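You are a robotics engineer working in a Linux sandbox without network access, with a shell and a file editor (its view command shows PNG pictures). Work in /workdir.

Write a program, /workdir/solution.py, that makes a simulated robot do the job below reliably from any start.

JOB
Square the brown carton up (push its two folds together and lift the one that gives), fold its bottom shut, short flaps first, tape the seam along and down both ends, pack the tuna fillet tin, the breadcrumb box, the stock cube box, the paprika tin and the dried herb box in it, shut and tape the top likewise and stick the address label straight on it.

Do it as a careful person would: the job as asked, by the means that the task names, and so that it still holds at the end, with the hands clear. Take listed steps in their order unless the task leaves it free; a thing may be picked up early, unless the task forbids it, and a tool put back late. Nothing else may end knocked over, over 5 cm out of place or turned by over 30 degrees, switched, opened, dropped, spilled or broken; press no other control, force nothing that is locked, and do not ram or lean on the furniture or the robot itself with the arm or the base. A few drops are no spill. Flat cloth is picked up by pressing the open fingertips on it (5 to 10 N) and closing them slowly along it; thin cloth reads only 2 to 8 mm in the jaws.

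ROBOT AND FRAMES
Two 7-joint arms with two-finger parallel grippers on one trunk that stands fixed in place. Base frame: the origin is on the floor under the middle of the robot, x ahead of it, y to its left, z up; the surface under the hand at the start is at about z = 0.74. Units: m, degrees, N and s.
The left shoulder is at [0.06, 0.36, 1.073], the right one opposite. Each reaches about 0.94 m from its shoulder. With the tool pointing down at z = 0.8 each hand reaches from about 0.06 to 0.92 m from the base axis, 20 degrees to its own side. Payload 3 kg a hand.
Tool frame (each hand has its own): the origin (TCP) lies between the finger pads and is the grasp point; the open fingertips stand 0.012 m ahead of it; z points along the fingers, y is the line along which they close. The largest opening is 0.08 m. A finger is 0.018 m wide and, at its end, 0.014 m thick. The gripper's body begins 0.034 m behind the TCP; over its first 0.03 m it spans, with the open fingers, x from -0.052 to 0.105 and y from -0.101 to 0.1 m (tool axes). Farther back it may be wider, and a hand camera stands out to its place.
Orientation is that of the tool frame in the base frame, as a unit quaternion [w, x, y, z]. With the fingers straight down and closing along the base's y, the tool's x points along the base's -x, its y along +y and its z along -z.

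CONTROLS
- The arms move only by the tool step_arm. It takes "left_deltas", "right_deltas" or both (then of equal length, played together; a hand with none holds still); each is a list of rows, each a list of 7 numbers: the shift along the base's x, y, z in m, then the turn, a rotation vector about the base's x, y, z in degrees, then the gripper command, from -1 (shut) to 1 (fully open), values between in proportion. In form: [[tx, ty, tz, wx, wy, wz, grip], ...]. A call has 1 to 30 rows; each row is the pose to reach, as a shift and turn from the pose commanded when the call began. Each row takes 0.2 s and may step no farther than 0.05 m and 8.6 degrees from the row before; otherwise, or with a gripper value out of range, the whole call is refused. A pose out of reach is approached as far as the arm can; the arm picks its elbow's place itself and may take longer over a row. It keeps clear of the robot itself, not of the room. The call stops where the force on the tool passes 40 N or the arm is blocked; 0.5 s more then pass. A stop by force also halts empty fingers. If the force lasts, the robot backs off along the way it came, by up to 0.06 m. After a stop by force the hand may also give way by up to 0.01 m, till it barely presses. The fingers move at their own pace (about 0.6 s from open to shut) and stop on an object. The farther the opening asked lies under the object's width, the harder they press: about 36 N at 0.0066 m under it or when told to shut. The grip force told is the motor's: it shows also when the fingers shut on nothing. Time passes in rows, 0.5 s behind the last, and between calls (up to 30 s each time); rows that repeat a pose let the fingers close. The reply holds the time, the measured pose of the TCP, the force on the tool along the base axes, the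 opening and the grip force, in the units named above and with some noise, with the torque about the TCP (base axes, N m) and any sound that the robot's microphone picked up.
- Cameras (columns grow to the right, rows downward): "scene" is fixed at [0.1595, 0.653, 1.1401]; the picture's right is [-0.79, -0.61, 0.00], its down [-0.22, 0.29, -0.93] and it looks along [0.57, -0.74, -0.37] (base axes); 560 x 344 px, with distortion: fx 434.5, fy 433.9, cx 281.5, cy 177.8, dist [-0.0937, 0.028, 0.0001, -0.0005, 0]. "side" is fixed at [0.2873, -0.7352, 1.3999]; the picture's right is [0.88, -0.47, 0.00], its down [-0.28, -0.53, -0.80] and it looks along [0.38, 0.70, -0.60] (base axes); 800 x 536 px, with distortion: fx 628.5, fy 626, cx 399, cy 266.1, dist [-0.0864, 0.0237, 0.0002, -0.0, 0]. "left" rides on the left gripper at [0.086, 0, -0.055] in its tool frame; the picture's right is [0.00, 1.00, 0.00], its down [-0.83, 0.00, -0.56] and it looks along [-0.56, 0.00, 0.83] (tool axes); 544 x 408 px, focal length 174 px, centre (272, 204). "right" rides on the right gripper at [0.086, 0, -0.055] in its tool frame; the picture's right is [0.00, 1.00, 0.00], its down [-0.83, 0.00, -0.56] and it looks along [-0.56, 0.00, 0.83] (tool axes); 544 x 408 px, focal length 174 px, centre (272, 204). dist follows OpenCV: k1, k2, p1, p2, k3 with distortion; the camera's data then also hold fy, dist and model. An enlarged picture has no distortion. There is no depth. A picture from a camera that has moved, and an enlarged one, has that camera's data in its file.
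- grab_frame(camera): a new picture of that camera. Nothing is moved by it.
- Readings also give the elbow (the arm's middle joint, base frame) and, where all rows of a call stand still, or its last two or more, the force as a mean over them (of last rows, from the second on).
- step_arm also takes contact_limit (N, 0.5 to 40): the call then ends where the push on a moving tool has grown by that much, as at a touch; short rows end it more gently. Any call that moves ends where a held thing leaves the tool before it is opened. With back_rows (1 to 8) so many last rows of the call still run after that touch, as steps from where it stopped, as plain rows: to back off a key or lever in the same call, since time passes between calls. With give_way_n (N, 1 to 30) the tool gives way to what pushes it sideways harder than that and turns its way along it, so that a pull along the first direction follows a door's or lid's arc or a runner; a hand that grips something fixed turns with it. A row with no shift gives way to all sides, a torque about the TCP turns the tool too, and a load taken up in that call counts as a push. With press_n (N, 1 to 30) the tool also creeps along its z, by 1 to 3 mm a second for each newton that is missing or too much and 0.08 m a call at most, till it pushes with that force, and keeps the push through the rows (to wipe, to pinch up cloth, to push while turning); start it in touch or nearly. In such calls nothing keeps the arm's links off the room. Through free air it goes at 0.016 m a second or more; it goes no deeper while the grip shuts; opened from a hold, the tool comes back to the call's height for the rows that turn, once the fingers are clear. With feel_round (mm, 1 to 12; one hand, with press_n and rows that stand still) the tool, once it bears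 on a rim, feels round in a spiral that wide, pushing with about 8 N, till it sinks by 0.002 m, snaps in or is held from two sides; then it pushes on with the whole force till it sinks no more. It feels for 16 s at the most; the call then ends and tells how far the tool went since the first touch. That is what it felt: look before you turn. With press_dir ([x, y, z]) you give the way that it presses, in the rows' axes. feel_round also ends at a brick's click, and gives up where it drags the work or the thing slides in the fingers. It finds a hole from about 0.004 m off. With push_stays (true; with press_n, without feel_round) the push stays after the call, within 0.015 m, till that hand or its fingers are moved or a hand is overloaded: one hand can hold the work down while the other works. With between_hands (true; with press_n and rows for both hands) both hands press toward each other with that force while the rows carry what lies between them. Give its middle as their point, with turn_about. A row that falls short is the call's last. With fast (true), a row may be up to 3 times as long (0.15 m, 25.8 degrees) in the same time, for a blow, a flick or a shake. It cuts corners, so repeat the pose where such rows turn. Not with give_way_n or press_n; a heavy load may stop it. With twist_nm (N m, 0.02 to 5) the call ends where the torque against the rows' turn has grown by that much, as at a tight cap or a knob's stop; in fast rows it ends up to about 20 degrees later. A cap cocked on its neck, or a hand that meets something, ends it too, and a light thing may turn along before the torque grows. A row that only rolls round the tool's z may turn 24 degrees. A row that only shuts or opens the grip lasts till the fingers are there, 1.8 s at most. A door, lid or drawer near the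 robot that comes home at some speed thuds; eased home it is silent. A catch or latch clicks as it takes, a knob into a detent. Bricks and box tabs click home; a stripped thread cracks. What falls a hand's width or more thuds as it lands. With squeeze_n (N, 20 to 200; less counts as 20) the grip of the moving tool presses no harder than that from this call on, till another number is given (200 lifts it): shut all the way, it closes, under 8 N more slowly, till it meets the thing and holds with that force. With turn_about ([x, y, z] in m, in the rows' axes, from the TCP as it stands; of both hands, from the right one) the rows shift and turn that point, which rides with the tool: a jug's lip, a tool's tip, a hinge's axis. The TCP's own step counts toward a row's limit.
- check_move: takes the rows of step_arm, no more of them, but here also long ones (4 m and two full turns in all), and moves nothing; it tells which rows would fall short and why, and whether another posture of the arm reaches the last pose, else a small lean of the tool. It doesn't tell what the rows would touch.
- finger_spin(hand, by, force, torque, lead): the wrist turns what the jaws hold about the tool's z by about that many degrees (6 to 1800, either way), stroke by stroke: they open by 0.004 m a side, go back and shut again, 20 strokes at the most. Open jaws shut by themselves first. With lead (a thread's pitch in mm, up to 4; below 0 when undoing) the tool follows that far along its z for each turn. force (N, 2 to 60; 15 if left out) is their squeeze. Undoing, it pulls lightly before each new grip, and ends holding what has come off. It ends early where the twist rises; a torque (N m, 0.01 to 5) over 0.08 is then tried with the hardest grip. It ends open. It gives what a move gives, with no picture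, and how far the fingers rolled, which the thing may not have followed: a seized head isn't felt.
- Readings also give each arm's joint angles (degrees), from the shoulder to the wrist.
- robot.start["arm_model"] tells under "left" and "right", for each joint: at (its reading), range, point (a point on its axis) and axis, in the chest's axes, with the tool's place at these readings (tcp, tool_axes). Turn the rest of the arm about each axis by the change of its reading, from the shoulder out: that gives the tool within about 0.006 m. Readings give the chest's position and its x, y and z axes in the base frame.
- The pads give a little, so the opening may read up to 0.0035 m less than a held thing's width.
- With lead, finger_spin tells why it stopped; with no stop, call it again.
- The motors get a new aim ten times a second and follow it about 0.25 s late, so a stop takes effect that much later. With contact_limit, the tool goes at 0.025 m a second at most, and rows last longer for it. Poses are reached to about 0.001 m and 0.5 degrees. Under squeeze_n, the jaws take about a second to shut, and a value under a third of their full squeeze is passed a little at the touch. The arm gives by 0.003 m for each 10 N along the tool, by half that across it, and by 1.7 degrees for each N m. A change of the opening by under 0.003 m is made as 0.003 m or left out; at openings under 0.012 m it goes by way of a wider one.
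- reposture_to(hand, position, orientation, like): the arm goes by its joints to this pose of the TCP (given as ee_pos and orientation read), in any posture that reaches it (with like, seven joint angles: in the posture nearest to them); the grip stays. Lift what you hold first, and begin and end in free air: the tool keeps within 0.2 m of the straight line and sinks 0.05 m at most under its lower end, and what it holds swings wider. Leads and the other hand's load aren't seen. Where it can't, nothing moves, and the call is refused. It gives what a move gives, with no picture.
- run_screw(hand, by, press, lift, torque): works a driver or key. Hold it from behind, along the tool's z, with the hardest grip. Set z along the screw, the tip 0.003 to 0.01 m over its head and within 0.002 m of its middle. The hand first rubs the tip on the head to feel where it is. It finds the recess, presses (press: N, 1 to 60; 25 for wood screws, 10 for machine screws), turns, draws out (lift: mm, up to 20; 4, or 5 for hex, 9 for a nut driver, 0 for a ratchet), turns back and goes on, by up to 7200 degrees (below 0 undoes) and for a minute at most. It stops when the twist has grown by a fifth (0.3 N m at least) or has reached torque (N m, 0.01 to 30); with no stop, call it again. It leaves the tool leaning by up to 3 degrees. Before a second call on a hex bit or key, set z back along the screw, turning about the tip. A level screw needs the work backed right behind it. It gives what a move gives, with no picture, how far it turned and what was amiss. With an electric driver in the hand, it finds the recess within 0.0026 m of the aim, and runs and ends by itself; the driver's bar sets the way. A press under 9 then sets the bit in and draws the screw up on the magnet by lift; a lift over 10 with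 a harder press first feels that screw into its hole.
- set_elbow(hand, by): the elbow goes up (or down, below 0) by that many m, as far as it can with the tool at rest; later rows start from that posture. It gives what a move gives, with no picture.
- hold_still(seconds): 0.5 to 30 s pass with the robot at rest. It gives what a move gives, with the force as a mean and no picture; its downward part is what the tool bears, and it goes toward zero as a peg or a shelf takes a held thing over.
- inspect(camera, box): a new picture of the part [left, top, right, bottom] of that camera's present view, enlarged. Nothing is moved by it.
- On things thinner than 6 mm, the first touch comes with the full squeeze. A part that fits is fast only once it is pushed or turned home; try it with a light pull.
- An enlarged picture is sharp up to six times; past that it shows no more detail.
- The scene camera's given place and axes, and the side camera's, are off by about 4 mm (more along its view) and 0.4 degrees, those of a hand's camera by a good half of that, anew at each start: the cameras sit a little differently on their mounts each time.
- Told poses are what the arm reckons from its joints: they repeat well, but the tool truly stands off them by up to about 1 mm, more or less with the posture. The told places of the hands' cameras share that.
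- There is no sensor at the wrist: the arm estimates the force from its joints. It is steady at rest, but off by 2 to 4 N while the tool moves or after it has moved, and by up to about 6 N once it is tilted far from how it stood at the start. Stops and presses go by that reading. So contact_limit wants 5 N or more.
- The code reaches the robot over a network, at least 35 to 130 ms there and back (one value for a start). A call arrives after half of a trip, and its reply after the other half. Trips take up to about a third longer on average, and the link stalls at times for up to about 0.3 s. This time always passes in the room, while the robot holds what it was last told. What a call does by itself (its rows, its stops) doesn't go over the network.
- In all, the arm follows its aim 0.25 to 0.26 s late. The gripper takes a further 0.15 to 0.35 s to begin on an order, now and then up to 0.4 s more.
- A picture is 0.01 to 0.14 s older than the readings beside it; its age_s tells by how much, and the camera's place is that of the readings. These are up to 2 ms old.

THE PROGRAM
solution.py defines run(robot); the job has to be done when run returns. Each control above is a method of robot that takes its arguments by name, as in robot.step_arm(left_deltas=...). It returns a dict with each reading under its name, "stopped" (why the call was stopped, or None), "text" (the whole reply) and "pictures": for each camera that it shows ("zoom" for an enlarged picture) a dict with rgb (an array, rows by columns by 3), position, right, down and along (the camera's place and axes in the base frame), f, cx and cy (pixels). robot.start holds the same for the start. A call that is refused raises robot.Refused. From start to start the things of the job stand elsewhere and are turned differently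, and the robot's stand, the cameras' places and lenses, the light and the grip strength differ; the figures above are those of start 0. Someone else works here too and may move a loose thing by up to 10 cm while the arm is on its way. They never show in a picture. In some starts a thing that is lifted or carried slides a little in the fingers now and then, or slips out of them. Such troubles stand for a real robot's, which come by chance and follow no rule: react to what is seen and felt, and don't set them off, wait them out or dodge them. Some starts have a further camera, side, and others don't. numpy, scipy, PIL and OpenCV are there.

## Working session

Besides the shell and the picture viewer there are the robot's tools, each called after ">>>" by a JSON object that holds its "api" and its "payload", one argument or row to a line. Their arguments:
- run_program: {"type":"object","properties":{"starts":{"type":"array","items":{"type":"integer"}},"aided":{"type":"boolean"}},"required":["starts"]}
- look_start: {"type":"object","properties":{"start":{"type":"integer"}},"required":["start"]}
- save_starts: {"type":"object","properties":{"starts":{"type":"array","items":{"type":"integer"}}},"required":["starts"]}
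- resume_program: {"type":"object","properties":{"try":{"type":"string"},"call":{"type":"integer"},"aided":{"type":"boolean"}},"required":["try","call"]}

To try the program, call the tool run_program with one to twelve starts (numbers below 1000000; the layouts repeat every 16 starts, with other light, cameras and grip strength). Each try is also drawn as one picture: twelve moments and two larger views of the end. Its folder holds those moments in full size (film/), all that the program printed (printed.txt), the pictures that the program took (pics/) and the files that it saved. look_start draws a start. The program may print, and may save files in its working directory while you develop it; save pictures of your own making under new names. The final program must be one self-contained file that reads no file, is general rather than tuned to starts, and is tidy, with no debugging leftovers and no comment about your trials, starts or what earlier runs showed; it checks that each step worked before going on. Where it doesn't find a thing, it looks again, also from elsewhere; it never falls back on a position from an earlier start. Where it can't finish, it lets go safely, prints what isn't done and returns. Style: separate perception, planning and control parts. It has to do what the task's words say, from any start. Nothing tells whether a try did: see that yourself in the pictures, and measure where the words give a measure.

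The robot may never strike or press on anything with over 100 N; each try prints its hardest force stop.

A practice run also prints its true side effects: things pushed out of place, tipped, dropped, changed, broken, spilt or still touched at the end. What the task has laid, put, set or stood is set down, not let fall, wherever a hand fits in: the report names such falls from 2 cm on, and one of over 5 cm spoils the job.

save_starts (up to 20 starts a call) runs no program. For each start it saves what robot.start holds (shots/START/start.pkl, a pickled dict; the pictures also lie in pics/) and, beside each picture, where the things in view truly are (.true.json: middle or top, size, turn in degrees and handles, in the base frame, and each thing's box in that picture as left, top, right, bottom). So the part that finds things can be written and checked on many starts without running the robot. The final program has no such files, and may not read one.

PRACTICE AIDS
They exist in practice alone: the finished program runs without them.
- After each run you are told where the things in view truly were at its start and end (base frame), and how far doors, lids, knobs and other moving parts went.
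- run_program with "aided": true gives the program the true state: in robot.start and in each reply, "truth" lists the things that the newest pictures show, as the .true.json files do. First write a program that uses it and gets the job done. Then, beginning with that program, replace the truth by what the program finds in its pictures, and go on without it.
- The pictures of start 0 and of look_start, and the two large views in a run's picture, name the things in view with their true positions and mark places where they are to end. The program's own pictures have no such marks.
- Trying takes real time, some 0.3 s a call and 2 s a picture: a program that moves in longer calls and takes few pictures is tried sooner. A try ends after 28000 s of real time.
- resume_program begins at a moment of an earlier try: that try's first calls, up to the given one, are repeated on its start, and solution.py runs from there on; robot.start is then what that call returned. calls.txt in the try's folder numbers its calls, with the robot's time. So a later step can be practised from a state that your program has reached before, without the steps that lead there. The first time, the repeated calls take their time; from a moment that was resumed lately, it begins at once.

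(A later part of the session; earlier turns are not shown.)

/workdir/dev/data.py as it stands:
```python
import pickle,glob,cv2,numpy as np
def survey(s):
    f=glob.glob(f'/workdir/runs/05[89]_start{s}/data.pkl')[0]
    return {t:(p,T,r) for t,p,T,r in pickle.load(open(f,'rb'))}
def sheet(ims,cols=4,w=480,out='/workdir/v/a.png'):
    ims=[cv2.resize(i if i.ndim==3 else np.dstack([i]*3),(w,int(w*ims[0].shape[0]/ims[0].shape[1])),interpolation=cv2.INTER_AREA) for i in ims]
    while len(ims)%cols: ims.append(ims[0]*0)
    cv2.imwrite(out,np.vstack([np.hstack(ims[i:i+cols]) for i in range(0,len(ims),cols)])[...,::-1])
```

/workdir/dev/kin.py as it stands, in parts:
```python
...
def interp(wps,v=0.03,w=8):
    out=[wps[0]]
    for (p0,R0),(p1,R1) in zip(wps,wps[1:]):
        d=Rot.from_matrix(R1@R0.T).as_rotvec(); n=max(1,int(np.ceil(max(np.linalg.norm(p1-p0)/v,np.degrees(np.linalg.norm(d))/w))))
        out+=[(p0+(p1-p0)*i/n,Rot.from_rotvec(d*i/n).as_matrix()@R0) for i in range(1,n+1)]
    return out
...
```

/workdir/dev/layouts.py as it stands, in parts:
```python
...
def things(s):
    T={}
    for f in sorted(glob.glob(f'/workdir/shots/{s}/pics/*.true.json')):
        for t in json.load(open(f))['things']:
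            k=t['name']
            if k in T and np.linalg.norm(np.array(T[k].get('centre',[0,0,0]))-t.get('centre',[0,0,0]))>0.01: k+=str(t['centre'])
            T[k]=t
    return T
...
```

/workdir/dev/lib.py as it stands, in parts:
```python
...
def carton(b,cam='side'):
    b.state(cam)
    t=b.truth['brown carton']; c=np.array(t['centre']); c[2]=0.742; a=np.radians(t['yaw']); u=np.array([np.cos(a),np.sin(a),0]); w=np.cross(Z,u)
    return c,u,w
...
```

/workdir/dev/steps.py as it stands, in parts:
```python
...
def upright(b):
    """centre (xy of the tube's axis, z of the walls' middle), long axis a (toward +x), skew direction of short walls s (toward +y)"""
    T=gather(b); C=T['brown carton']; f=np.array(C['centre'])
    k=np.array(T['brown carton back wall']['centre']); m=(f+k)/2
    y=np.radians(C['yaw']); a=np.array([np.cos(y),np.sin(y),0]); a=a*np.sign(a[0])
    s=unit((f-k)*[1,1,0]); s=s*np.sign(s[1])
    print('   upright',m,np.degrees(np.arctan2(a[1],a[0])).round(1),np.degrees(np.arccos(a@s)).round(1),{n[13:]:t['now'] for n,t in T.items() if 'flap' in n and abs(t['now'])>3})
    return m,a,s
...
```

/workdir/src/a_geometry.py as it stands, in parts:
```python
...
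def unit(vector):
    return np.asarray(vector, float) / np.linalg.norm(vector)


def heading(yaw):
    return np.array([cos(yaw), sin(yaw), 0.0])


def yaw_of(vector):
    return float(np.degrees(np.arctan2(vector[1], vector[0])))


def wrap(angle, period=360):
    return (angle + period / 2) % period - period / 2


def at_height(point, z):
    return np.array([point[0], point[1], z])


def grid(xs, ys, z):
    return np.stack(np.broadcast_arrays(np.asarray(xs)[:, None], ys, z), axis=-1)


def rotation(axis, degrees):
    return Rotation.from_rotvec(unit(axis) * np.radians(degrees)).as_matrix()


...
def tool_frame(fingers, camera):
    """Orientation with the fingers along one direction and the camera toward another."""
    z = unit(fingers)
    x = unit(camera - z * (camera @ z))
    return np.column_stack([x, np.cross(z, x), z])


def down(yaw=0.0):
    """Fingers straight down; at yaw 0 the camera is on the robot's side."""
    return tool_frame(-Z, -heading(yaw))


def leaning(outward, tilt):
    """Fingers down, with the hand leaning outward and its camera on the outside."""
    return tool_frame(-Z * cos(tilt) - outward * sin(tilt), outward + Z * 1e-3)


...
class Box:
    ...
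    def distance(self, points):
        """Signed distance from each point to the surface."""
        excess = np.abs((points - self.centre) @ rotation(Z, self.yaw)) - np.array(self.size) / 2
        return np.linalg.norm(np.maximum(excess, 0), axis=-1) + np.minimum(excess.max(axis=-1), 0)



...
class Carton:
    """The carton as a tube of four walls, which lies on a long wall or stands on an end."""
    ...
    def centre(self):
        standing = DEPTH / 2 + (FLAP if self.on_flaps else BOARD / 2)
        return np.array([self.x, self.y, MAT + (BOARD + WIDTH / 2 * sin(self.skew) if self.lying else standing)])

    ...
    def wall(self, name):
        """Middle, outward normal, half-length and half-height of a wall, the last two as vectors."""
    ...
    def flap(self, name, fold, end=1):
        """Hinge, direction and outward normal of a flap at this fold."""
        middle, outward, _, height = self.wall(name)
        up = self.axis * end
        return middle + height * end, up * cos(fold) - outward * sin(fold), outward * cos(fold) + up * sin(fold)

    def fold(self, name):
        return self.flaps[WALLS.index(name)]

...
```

View /workdir/v/a.png

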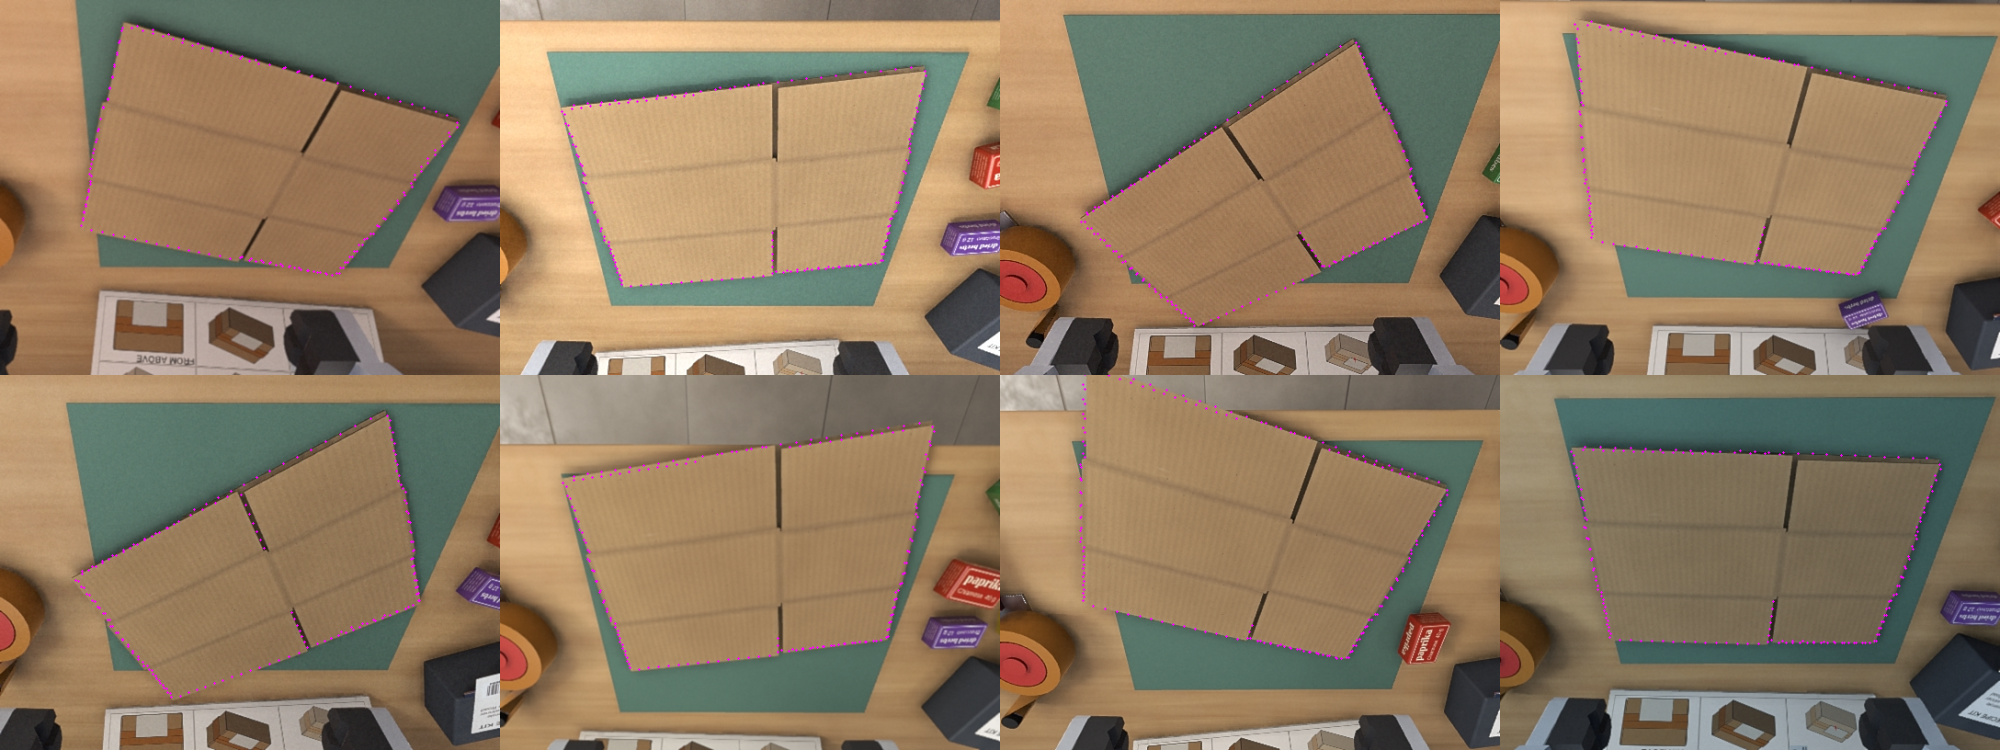

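```bash
cd /workdir; cat > src/c_planning.py <<'E'


# =============================================================================
# Planning
# =============================================================================

Pose = namedtuple("Pose", "point frame opening", defaults=(None, None, None))   # None: as it was
Transfer = namedtuple("Transfer", "hand grasp release")

TIP, FINGER = 0.012, 0.009          # the fingertips stand this far ahead, and to either side
OPEN, SHUT = 0.08, 0.0
CRUISE = 1.05                       # height at which a hand clears everything
SHOULDERS = {hand: np.array([0.06, 0.36 * SIDE[hand], 1.073]) for hand in HANDS}
END = LENGTH / 2 + BOARD            # from the carton's middle to the outside of an end wall
FLAT_SKEW = 2
FLAT_HALF = (LENGTH + WIDTH) / 2


def shifted(pose, shift):
    return pose._replace(point=pose.point + shift)


def tip_at(point, frame, edge, opening=None):
    """The pose that puts one edge of the fingertips (+1: the camera's) on a point."""
    return Pose(point - frame @ [FINGER * edge, 0, TIP], frame, opening)


def attitude(hand, frame):
    """A tool frame as a lean (rotation vector) and a yaw that lies within the wrist's range."""
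    axis = np.cross(-Z, frame[:, 2])
    lean = axis / (np.linalg.norm(axis) + 1e-12) * np.arctan2(np.linalg.norm(axis), -frame[2, 2])
    camera = Rotation.from_rotvec(-lean).apply(np.array(frame[:, 0]))
    middle = -50 * SIDE[hand]
    return np.r_[np.degrees(lean), wrap(yaw_of(-camera) - middle) + middle]


def frame_of(lean_and_yaw):
    return Rotation.from_rotvec(np.radians(lean_and_yaw[:3])).as_matrix() @ down(lean_and_yaw[3])


def spare_reach(hand, pose):
    """How much farther the arm could stretch at this pose; below 0 it is out of reach."""
    wrist = pose.point - 0.2104 * pose.frame[:, 2] - SHOULDERS[hand]
    outward_yaw = -SIDE[hand] * attitude(hand, pose.frame)[3]
    if not -SIDE[hand] * yaw_of(wrist) - 145 < outward_yaw < 220:
        return -1.0
    return 0.714 - np.hypot(np.hypot(*wrist[:2]) - 0.088, wrist[2])


def hand_points(pose):
    """Points on the fingers, body, camera and wrist."""
    parts = [grid([-FINGER, 0, FINGER], side * (pose.opening / 2 + np.linspace(0, thickness, 3)), z)
             for side in (-1, 1) for z, thickness in ((TIP, 0.014), (0, 0.017), (-0.012, 0.021), (-0.024, 0.026))]
    for z in (-0.034, -0.06, -0.09):
        parts += [grid([-0.035, 0, 0.035], np.linspace(-0.102, 0.102, 11), z), grid([-0.052], [-0.045, 0, 0.045], z),
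                  grid([0.055, 0.08, 0.108], [-0.025, 0, 0.025], min(z, -0.048))]
    parts += [grid([-0.05, 0, 0.05], [-0.05, 0, 0.05], z) for z in (-0.13, -0.18)]
    return pose.point + np.concatenate([part.reshape(-1, 3) for part in parts]) @ pose.frame.T


def clearance(points, obstacles):
    return min(obstacle.distance(points).min() for obstacle in obstacles)


def solid_points(box, count=7):
    shares = np.linspace(-0.5, 0.5, count)
    return box.centre + (grid(shares, shares, 0).reshape(-1, 3) * box.size) @ rotation(Z, box.yaw).T


def gun_boxes(gun):
    turn = rotation(Z, gun.yaw)
    rolls = [Box(gun.hub - Z * 0.022, gun.yaw + 30 * k, (2 * ROLL * cos(15), ROLL * 0.55, 0.056)) for k in range(6)]
    return rolls + [Box(gun.hub + turn @ HANDLE_FROM_HUB, gun.yaw, (0.13, 0.02, 0.03))]


def label_boxes(label):
    feeder = at_height(label.centre + heading(label.yaw) * 0.024, TABLE + FEEDER[2] / 2)
    return [Box(feeder, label.yaw, FEEDER), replace(label, size=(*LABEL, 0.012))]


def carton_boxes(carton):
    """The open carton with its long flaps spread flat and its short flaps upright."""
    return [Box(carton.centre + Z * FLAP / 2, carton.yaw, (2 * END, WIDTH + 2 * BOARD, DEPTH + FLAP)),
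            Box(carton.lid, carton.yaw, (LENGTH, WIDTH + 2 * FLAP + 2 * BOARD, 0.02))]


def parked(hand):
    return Pose(np.array([0.45, 0.5 * SIDE[hand], CRUISE]), down(-60 * SIDE[hand]))


def beside(hand, spot):
    """A pose that looks at the carton from the hand's own side."""
    return Pose(at_height(spot + Y * SIDE[hand] * 0.17, 1.11), leaning(Y * SIDE[hand], 20))


def work_spot(mat):
    """Where the carton is folded: on the mat, as far as the left arm reaches."""
    return np.array([mat[0] - 0.062, max(mat[1] - 0.015, -0.315), MAT])


# ---- squaring up ----------------------------------------------------------------------------------

class Squaring:
    """Poses of the two hands that push the folds of the flat carton together and raise the right one."""
    ANGLES = (*range(24, 79, 6), 84)

    def __init__(self, flat, slide):
        self.along, self.slide = flat.along, slide
        self.left_fold = at_height(flat.centre, MAT) - flat.along * FLAT_HALF
        right_fold = self.left_fold + flat.along * 2 * FLAT_HALF
        self.pivot = right_fold + Z * 0.0088 - self.rising(FLAT_SKEW) * WIDTH   # the groove is 8.8 mm up

    def rising(self, angle):
        return self.along * cos(angle) + Z * sin(angle)

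    def slid(self, angle):
        """The left hand pushes the carton on as it rises, to get room for leaning its camera down."""
        return self.along * self.slide * np.clip((cos(20) - cos(angle)) / (cos(20) - cos(84)), 0, 1)

    def left(self, angle, push):
        tilt = np.interp(angle, (50, 84), (7, 26))
        point = self.left_fold + self.slid(angle) + self.along * push + Z * (0.003 + 0.018 * sin(tilt))
        return tip_at(point, leaning(-self.along, tilt), -1, 0.04)

    def right(self, angle, push, press=0.0):
        frame = tool_frame(-Z * cos(20) - self.along * sin(20), -self.along)
        point = self.pivot + self.slid(angle) + self.rising(angle) * (WIDTH - press) - self.along * push
        return tip_at(point, frame, 1, 0.04)

    def both(self, angle, push, press=0.0):
        return {"left": self.left(angle, push), "right": self.right(angle, push, press)}


def plan_squaring(mat, obstacles):
    """Where the flat carton should lie, and how far it may slide, so that both hands have room and reach."""
    def merit(plan):
        flat, slide = plan
        path = Squaring(flat, slide)
        poses = [*path.both(FLAT_SKEW, -0.012).items(), ("left", path.left(70, 0)), ("left", path.left(84, 0))]
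        sheet = Box(flat.centre + Z * 0.006, flat.yaw, (2 * FLAT_HALF, DEPTH + 2 * FLAP, 0))
        points = np.concatenate([solid_points(sheet, 15)] + [hand_points(pose) for _, pose in poses])
        reach = min(spare_reach(*pose) for pose in poses)
        return min(clearance(points, obstacles), 0.012) + 3 * min(reach, 0.004) + 0.02 * slide \
            - 0.03 * abs(flat.x - mat[0] + 0.055) - 0.02 * abs(flat.y - mat[1])

    return max(((Carton(mat[0] + dx, mat[1] + dy, -90, FLAT_SKEW, lying=True), slide)
                for dx in (-0.085, -0.07, -0.055, -0.04) for dy in np.arange(-0.05, 0.051, 0.01)
                for slide in (0.125, 0.1, 0.075)), key=merit)


def pinch_of_flap(carton, pitch=60):
    """The pose that pinches the tip of the upper flap that faces the robot, on the lying carton."""
    hinge = at_height(carton.centre + carton.axis * DEPTH / 2, MAT + WIDTH + 0.003)
    frame = tool_frame(-carton.axis * sin(pitch) - Z * cos(pitch), carton.along)
    return hinge, Pose(hinge - frame[:, 2] * 0.063, frame)


def standing_up(carton):
    """Poses that tip the lying carton up over its far lower edge and draw it in while lifting it."""
    hinge, _ = pinch_of_flap(carton)
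    edge = at_height(carton.centre - carton.axis * (DEPTH / 2 + FLAP), MAT)
    poses = []
    for angle in range(10, 91, 10):
        frame = pinch_of_flap(carton, np.interp(angle, (30, 90), (60, 0)))[1].frame
        lift = np.interp(angle, (0, 20, 90), (0, 0.012, 0.045))
        moved = edge + carton.axis * 0.2 * angle / 90 + Z * lift + rotation(-carton.along, angle) @ (hinge - edge)
        poses.append(Pose(moved - frame[:, 2] * 0.063, frame))
    return poses


# ---- flaps ----------------------------------------------------------------------------------------

def spreading(carton, hand, angle, radius, gap=0.0):
    """Fingers on the inner face of the hand's long flap, which stands this far outward."""
    tilt = 28 if hand == "left" else 20
    hinge, direction, normal = carton.flap(hand, -angle)
    point = hinge + direction * radius - normal * (BOARD / 2 + gap)
    return tip_at(point, leaning(carton.wall(hand)[1], tilt), 1 if angle < 90 - tilt else -1, 0.05)


def folding_short(carton, name, angle):
    """Shut fingers on the tip of a short flap; they bear down on it, as a push would slide the carton."""
    hinge, direction, normal = carton.flap(name, angle)
    inward = -carton.wall(name)[1]
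    closing = unit(inward + carton.along * np.sign(inward @ carton.along))
    point = hinge + direction * np.interp(angle, (90, 100), (FLAP, 0.054)) + normal * BOARD / 2 + carton.slant * 0.02
    point += inward * np.interp(angle, (90, 100), (0, 0.014)) + Z * (TIP - np.interp(angle, (15, 35), (0.0025, 0)))
    return Pose(point, tool_frame(-Z, -carton.across + closing * (carton.across @ closing)), SHUT)


def holding_short(carton):
    """The open right hand on both short flaps, between their tips and clear of the left flap."""
    tips = [hinge + direction * FLAP for hinge, direction, _ in
            (carton.flap(name, carton.fold(name)) for name in ("near", "far"))]
    point = at_height(np.mean(tips, axis=0) - carton.slant * 0.04, carton.lid[2] + TIP - 0.0025)
    return Pose(point, down(carton.yaw + 90), OPEN)


def folding_long(carton, hand, angle, offset=0.0):
    """Fingers on the outer face of the hand's long flap."""
    hinge, direction, normal = carton.flap(hand, angle)
    gap = BOARD / 2 + max(0, 2 * FINGER * sin(angle - 45))
    return tip_at(hinge + direction * 0.06 + normal * gap + carton.along * offset,
                  leaning(carton.wall(hand)[1], 45), -1, 0.06)


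def on_lid(carton, along, across, height, turn=0):
    """The left fingertips on the shut flaps; turned by 45 degrees, they straddle the seam."""
    point = carton.lid + carton.along * along + carton.across * across + Z * height
    return tip_at(point, rotation(Z, turn) @ leaning(carton.across, 45), 1, 0.06)


# ---- tape gun -------------------------------------------------------------------------------------

def gun_grasp(gun):
    return Pose(gun.hub + rotation(Z, gun.yaw) @ GRIP_FROM_HUB, down(gun.yaw), 0.05)


def rolling(carton, along, height, lean):
    """The gun hanging over the seam, its roller here from the lid's middle, its head leaning ahead."""
    ahead = carton.along * sin(lean) - Z * cos(lean)
    gun = np.column_stack([ahead, np.cross(-carton.across, ahead), -carton.across])
    return Pose(carton.lid + carton.along * along + Z * height - gun @ ROLLER_FROM_GRIP, gun @ down())


# ---- turning over ---------------------------------------------------------------------------------

def clamping(point, yaw, roll, gap):
    """Both hands on the long walls at either side of a point, rolled about the line between them."""
    across = heading(yaw + 90)
    poses = {}
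    for hand in HANDS:
        outward = across * SIDE[hand]
        frame = rotation(across, roll) @ tool_frame(-Z * cos(65) - outward * sin(65), Z)
        poses[hand] = tip_at(point + outward * (WIDTH / 2 + BOARD + gap), frame, 1, 0.06)
    return poses


# ---- packing --------------------------------------------------------------------------------------

# Where each thing goes: its middle along and across the carton, its turn, and the height of its underside.
STOWAGE = dict(zip(GOODS, ((0.054, 0, 0, 0), (-0.053, 0, 0, 0), (0, -0.051, 0, 0),
                           (0, -0.010, 90, 0.032), (0, 0.051, 0, 0))))


def stowed(name, carton):
    along, across, turn, height = STOWAGE[name]
    size = GOODS[name]
    middle = carton.centre + carton.along * along + carton.across * across
    return Box(at_height(middle, MAT + 2 * BOARD + height + size[2] / 2), carton.yaw + turn, size)


def carried(grasp, box, goal):
    """Where a grasp ends up when its box is taken to the goal."""
    turn = rotation(Z, goal.yaw - box.yaw)
    return Pose(goal.centre + turn @ (grasp.point - box.centre), turn @ grasp.frame, grasp.opening)


def grasps_of(box, leans, offsets):
    for quarter, lean, offset in product(range(4), leans, offsets):
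        yaw, width = box.yaw + 90 * quarter, box.size[1 - quarter % 2]
        if width < OPEN - 0.01 and abs(offset) < box.size[quarter % 2] / 2 - 0.012:
            point = at_height(box.centre + heading(yaw) * offset, box.top - 0.001 - 0.003 * abs(sin(lean)))
            yield Pose(point, rotation(heading(yaw + 90), lean) @ down(yaw), min(width + 0.02, OPEN))


def room_for(hand, pose, obstacles):
    """The least clearance of a hand that comes in along its fingers; below 0 it does not fit or reach."""
    back = -pose.frame[:, 2]
    reach = min(spare_reach(hand, shifted(pose, shift)) for shift in (0, back * 0.06, at_height([0, 0], 0.9 - pose.point[2])))
    if reach < 0:
        return reach
    points = hand_points(pose)
    return min(clearance(points + back * np.arange(0, 0.1, 0.015)[:, None, None], obstacles),
               points[:, 2].min() - MAT, 0.012)


def releases_in(carton, name, grasp, box):
    """Upright poses that let the thing go over its place, as deep as the hand fits between the flaps."""
    for half_turn in (0, 180):
        goal = stowed(name, carton)
        pose = carried(grasp, box, replace(goal, yaw=goal.yaw + half_turn))
        pose = pose._replace(point=at_height(pose.point, max(pose.point[2] + 0.001, carton.lid[2] - 0.032)))
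        if np.abs((hand_points(pose) - carton.centre) @ carton.along).max() < LENGTH / 2 - 0.003:
            yield pose


def plan_packing(name, box, carton, obstacles):
    """The best way to take a thing straight into the carton, and the room that it leaves."""
    best = (0.0, None)
    for hand, grasp in product(HANDS, grasps_of(box, (0,), (0, 0.006, -0.006, 0.012))):
        for release in releases_in(carton, name, grasp, box):
            if spare_reach(hand, shifted(release, Z * 0.14)) > 0:
                room = room_for(hand, grasp, obstacles) - 0.1 * np.linalg.norm((grasp.point - box.centre)[:2])
                best = max(best, (room, Transfer(hand, grasp, release)), key=lambda item: item[0])
    return best


def plan_relay(name, box, carton, obstacles, mat):
    """A way to set a thing down on a free spot from where it can be packed, and the room that it leaves."""
    grasps = [(room_for(hand, grasp, obstacles) - 0.004 * (1 + grasp.frame[2, 2]) / (1 - cos(35)), hand, grasp)
              for hand, grasp in product(HANDS, grasps_of(box, (0, 18, -18, 35, -35), (0, 0.012, -0.012)))]
    grasps = sorted((grasp for grasp in grasps if grasp[0] > 0), key=lambda grasp: -grasp[0])[:12]
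    spots = [replace(box, centre=at_height([x, y], box.centre[2]), yaw=yaw) for yaw in (0, 90)
             for x in mat[0] + np.arange(-0.135, 0.1, 0.03) for y in carton.y + np.arange(0.2, 0.5, 0.03)]
    spots = sorted(spots, key=lambda spot: -min(clearance(solid_points(spot, 3), obstacles), 0.06))
    best = (0.0, None)
    for spot in spots[:40]:
        onward = plan_packing(name, spot, carton, obstacles)[0] if clearance(solid_points(spot), obstacles) > 0.012 else 0
        for (room, hand, grasp), half_turn in product(grasps, (0, 180)):
            if min(room, onward) > best[0]:
                release = carried(grasp, box, replace(spot, yaw=spot.yaw + half_turn))
                best = max(best, (min(room, onward, room_for(hand, release, obstacles)), Transfer(hand, grasp, release)),
                           key=lambda item: item[0])
        if best[0] > 0.008:
            break
    return best


# ---- label ----------------------------------------------------------------------------------------

def label_frame(yaw, pitch):
    """One finger over the label and one under it, pointing along it and down by the pitch."""
    return tool_frame(heading(yaw) * cos(pitch) - Z * sin(pitch), heading(yaw + 90))


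def label_grasp(label):
    frame = label_frame(label.yaw, 32)
    tips = label.centre - heading(label.yaw) * (LABEL[0] / 2 - 0.014) + Z * 0.007
    return Pose(tips - frame[:, 2] * TIP, frame, 0.025)


def label_place(carton):
    return carton.lid + carton.across * 0.033


def laying_label(carton):
    """Poses that set the label's free end down and roll the rest on after it."""
    return [Pose(label_place(carton) + carton.along * along + Z * height, label_frame(carton.yaw, 45))
            for along, height in ((-0.012, 0.1), (-0.012, 0.09), (-0.016, 0.08), (-0.03, 0.065),
                                  (-0.042, 0.045), (-0.05, 0.034))]
E
cd dev; cat > src.py <<'E'
import glob
for f in sorted(glob.glob('/workdir/src/*.py')): exec(compile(open(f).read(),f,'exec'))
np.set_printoptions(precision=3,suppress=True,linewidth=170)
E
cat > t_plan.py <<'E'
from data import *
from layouts import things
from src import *
import time,sys
def scene(s):
    D=survey(s); T=things(s)
    for t in D:
        for x in D[t][1].values(): T.setdefault(x['name'],x)
    goods={n:Box(np.array(T[n]['centre']),T[n]['yaw'],GOODS[n]) for n in GOODS}
    t=T['red tape gun']; gun=Gun(at_height(t['centre'],GUN_TOP)+rotation(Z,t['yaw'])@[0.04,0.009,0],t['yaw'])
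    t=T['address label']; label=Box(np.array(t['centre']),t['yaw']+90,(*LABEL,0.001))
    mat=np.array([0.697,-0.18+{0:0,8:0,4:-.05,11:-.15,12:-.15,14:-.2}.get(s,-.1),MAT])
    fixed=gun_boxes(gun)+label_boxes(label)+[Box(np.array([0.65,mat[1]+0.63,0.768]),0,(0.15,0.22,0.056)),Box(np.array([0.97,mat[1],0.76]),0,(0.15,0.4,0.04)),Box(np.array([1.02,mat[1],0.8]),0,(0.15,0.4,0.12))]
    return goods,gun,label,mat,fixed
if __name__=='__main__':
  for s in map(int,sys.argv[1:]) if sys.argv[1:] else range(16):
    goods,gun,label,mat,fixed=scene(s); ob=fixed+list(goods.values()); t0=time.time()
    flat,slide=plan_squaring(mat,ob); p=Squaring(flat,slide)
    cl=lambda poses:round(1000*clearance(np.concatenate([hand_points(q) for q in poses]),ob))
    rc=lambda h,poses:round(1000*min(spare_reach(h,q) for q in poses))
    print(s,'flat',round(flat.x,3),round(flat.y-mat[1],3),slide,'clear L',cl([p.left(2,-0.012)]),cl([p.left(a,0) for a in p.ANGLES]),'R',cl([p.right(2,-0.012)]),'reach',rc('left',[p.left(a,0) for a in p.ANGLES]),round(time.time()-t0,1),end=' | ')
    w=work_spot(mat); up=Carton(w[0],w[1],0,92.5); bt=Carton(w[0],w[1],0,87.5,on_flaps=True)
    q=[clamping(up.centre+X*0.04+Z*0.026,0,10,g) for g in(0,0.012)]+[clamping(up.centre+Z*0.105,0,-80,0.015)]
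    print('clamp',[cl([x[h] for x in q]) for h in HANDS],'spread',[cl([spreading(up,h,a,0.05) for a in(90,130,165)]) for h in HANDS],'long',[cl([shifted(folding_long(up,h,-111),Y*SIDE[h]*0.03)]) for h in HANDS],
      'reach',rc('left',[shifted(spreading(bt,'left',0,0.058,0.012),Z*0.04)]),rc('left',[folding_long(bt,'left',90),on_lid(bt,0.02,0.055,0)]),rc('left',[clamping(np.array([w[0]+0.04,w[1],z]),0,r,0)['left'] for z,r in((0.815,10),(0.94,-50),(0.94,10),(0.94,40),(0.93,-80))]))
    left=dict(goods); print('    ',end='')
    for n in GOODS:
        b=left.pop(n); ob=fixed+list(left.values())+carton_boxes(up); t0=time.time()
        room,tr=plan_packing(n,b,up,ob); o=f'{n[:4]} {room*1000:.0f}'
        if tr: o+=tr.hand[0]
        if room<0.004:
            room,tr=plan_relay(n,b,up,ob,mat); o+=f' RELAY {room*1000:.0f}'
            if tr: o+=f'{tr.hand[0]} lean{np.degrees(np.arccos(-tr.grasp.frame[2,2])):.0f} to {tr.release.point[:2]}'
        print(o,f'({time.time()-t0:.1f}s)',end=' | ')
    print()
E
python t_plan.py
```

```text
0 flat 0.642 -0.01 0.125 clear L 17 8 R 29 reach 92 0.4 | clamp [42, 39] spread [26, 91] long [1, 34] reach 87 112 76
    tuna 11r (0.0s) | brea 0 RELAY 0 (1.1s) | stoc 9r (0.0s) | papr 12r (0.1s) | drie 6l (0.0s) | 
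1 flat 0.642 0.0 0.125 clear L 18 13 R 30 reach 40 0.4 | clamp [57, 38] spread [38, 67] long [1, 26] reach 27 54 -1000
    tuna 11r (0.0s) | brea 0 RELAY 0 (1.0s) | stoc 9r (0.0s) | papr 12r (0.1s) | drie 0r RELAY 7l lean18 to [ 0.562 -0.065] (1.8s) | 
2 flat 0.642 0.0 0.125 clear L 16 17 R 47 reach 40 0.4 | clamp [21, 56] spread [41, 111] long [7, 63] reach 27 54 -1000
    tuna 11r (0.0s) | brea 0 RELAY 0 (1.0s) | stoc 0 RELAY 9l lean0 to [0.574 0.115] (0.3s) | papr 0 RELAY 12l lean0 to [0.562 0.115] (0.3s) | drie 11r (0.0s) | 
3 flat 0.642 0.0 0.125 clear L 25 27 R 43 reach 40 0.4 | clamp [55, 46] spread [66, 107] long [27, 59] reach 27 54 -1000
    tuna 9r (0.0s) | brea 0 RELAY 9l lean0 to [0.652 0.145] (0.3s) | stoc 9r (0.0s) | papr 11r (0.0s) | drie 0 RELAY 0 (1.7s) | 
4 flat 0.642 0.0 0.125 clear L 18 12 R 18 reach 70 0.4 | clamp [50, 30] spread [36, 65] long [1, 35] reach 58 85 55
    tuna 0 RELAY 0 (0.8s) | brea 0 RELAY 9l lean0 to [0.562 0.195] (0.2s) | stoc 9r (0.0s) | papr 12r (0.1s) | drie 7r (0.0s) | 
5 flat 0.612 0.0 0.125 clear L 14 6 R 9 reach 62 0.4 | clamp [50, 19] spread [28, 41] long [1, 11] reach 27 54 -1000
    tuna 8r (0.0s) | brea 0 RELAY 0 (1.0s) | stoc 9r (0.0s) | papr 11r (0.1s) | drie 1r RELAY 7l lean18 to [ 0.574 -0.005] (1.9s) | 
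6 flat 0.642 -0.01 0.125 clear L 16 15 R 13 reach 33 0.4 | clamp [26, 37] spread [57, 83] long [35, 24] reach 27 54 -1000
    tuna 11r (0.0s) | brea 0 RELAY 9l lean18 to [0.562 0.145] (0.2s) | stoc 9r (0.0s) | papr 0 RELAY 2l lean18 to [ 0.562 -0.065] (2.8s) | drie 10r (0.0s) | 
7 flat 0.642 0.0 0.125 clear L 21 22 R 54 reach 40 0.4 | clamp [51, 54] spread [54, 113] long [4, 40] reach 27 54 -1000
    tuna 11r (0.0s) | brea 12r (0.0s) | stoc 9r (0.0s) | papr 12r (0.1s) | drie 0 RELAY 2l lean18 to [ 0.562 -0.035] (1.8s) | 
8 flat 0.642 -0.02 0.125 clear L 18 12 R 43 reach 87 0.4 | clamp [43, 63] spread [25, 115] long [1, 48] reach 87 112 76
    tuna 11r (0.0s) | brea 10l (0.0s) | stoc 9r (0.0s) | papr 12r (0.0s) | drie 5l (0.0s) | 
9 flat 0.642 -0.01 0.125 clear L 17 9 R 30 reach 33 0.4 | clamp [49, 50] spread [26, 99] long [1, 29] reach 27 54 -1000
    tuna 11r (0.0s) | brea 0 RELAY 0 (1.0s) | stoc 8r (0.0s) | papr 11r (0.1s) | drie 10r (0.0s) | 
10 flat 0.642 0.0 0.125 clear L 17 12 R 41 reach 40 0.5 | clamp [52, 47] spread [34, 101] long [1, 29] reach 27 54 -1000
    tuna 11r (0.0s) | brea 0 RELAY 9l lean0 to [0.562 0.145] (0.2s) | stoc 9r (0.0s) | papr 12r (0.1s) | drie 0 RELAY 7l lean18 to [ 0.562 -0.035] (2.0s) | 
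11 flat 0.627 -0.01 0.125 clear L 14 7 R 38 reach 12 0.4 | clamp [32, 53] spread [15, 118] long [4, 70] reach 14 41 -1000
    tuna 11r (0.0s) | brea 0 RELAY 0 (0.9s) | stoc 9r (0.0s) | papr 12r (0.1s) | drie 0 RELAY 0 (1.9s) | 
12 flat 0.642 0.0 0.125 clear L 17 19 R 21 reach 8 0.4 | clamp [30, 44] spread [24, 103] long [14, 59] reach 14 41 -1000
    tuna 11r (0.0s) | brea 0 RELAY 11r lean18 to [0.574 0.065] (0.2s) | stoc 0 RELAY 5l lean18 to [0.574 0.065] (1.8s) | papr 11r (0.1s) | drie 0 RELAY 0 (1.9s) | 
13 flat 0.642 -0.01 0.125 clear L 17 12 R 46 reach 33 0.4 | clamp [46, 56] spread [32, 118] long [1, 46] reach 27 54 -1000
    tuna 11r (0.0s) | brea 12r (0.0s) | stoc 5r (0.0s) | papr 12r (0.1s) | drie 0 RELAY 11l lean0 to [ 0.562 -0.065] (0.2s) | 
14 flat 0.612 -0.01 0.1 clear L 14 7 R 28 reach 5 0.4 | clamp [13, 80] spread [15, 133] long [13, 71] reach 14 41 -1000
    tuna 11r (0.0s) | brea 12r (0.0s) | stoc 0 RELAY 0 (2.0s) | papr 8r (0.1s) | drie 0 RELAY 0 (2.0s) | 
15 flat 0.612 -0.02 0.125 clear L 18 13 R 12 reach 49 0.4 | clamp [37, 24] spread [28, 69] long [1, 20] reach 27 54 -1000
    tuna 11r (0.0s) | brea 0 RELAY 0 (1.0s) | stoc 9r (0.0s) | papr 11r (0.1s) | drie 0 RELAY 7l lean18 to [ 0.562 -0.035] (2.0s) | 
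```

```bash
cd /workdir; ls; ls src dev; wc -l src/*.py dev/*.py
```

```text
dev
mont.py
pics
runs
shots
solution.py
src
start0
v
dev:
__pycache__
colstat.py
data.py
kin.py
layouts.py
lib.py
ortho.py
reach1.py
reach2.py
src.py
steps.py
t_col.py
t_flat.py
t_goods.py
t_gun.py
t_mat.py
t_plan.py
t_roll.py

src:
a_geometry.py
b_perception.py
c_planning.py
  202 src/a_geometry.py
  375 src/b_perception.py
  341 src/c_planning.py
   30 dev/colstat.py
    8 dev/data.py
   50 dev/kin.py
   26 dev/layouts.py
  152 dev/lib.py
   18 dev/ortho.py
   25 dev/reach1.py
   15 dev/reach2.py
    3 dev/src.py
  229 dev/steps.py
   23 dev/t_col.py
   16 dev/t_flat.py
   26 dev/t_goods.py
   16 dev/t_gun.py
   19 dev/t_mat.py
   35 dev/t_plan.py
   29 dev/t_roll.py
 1638 total
```

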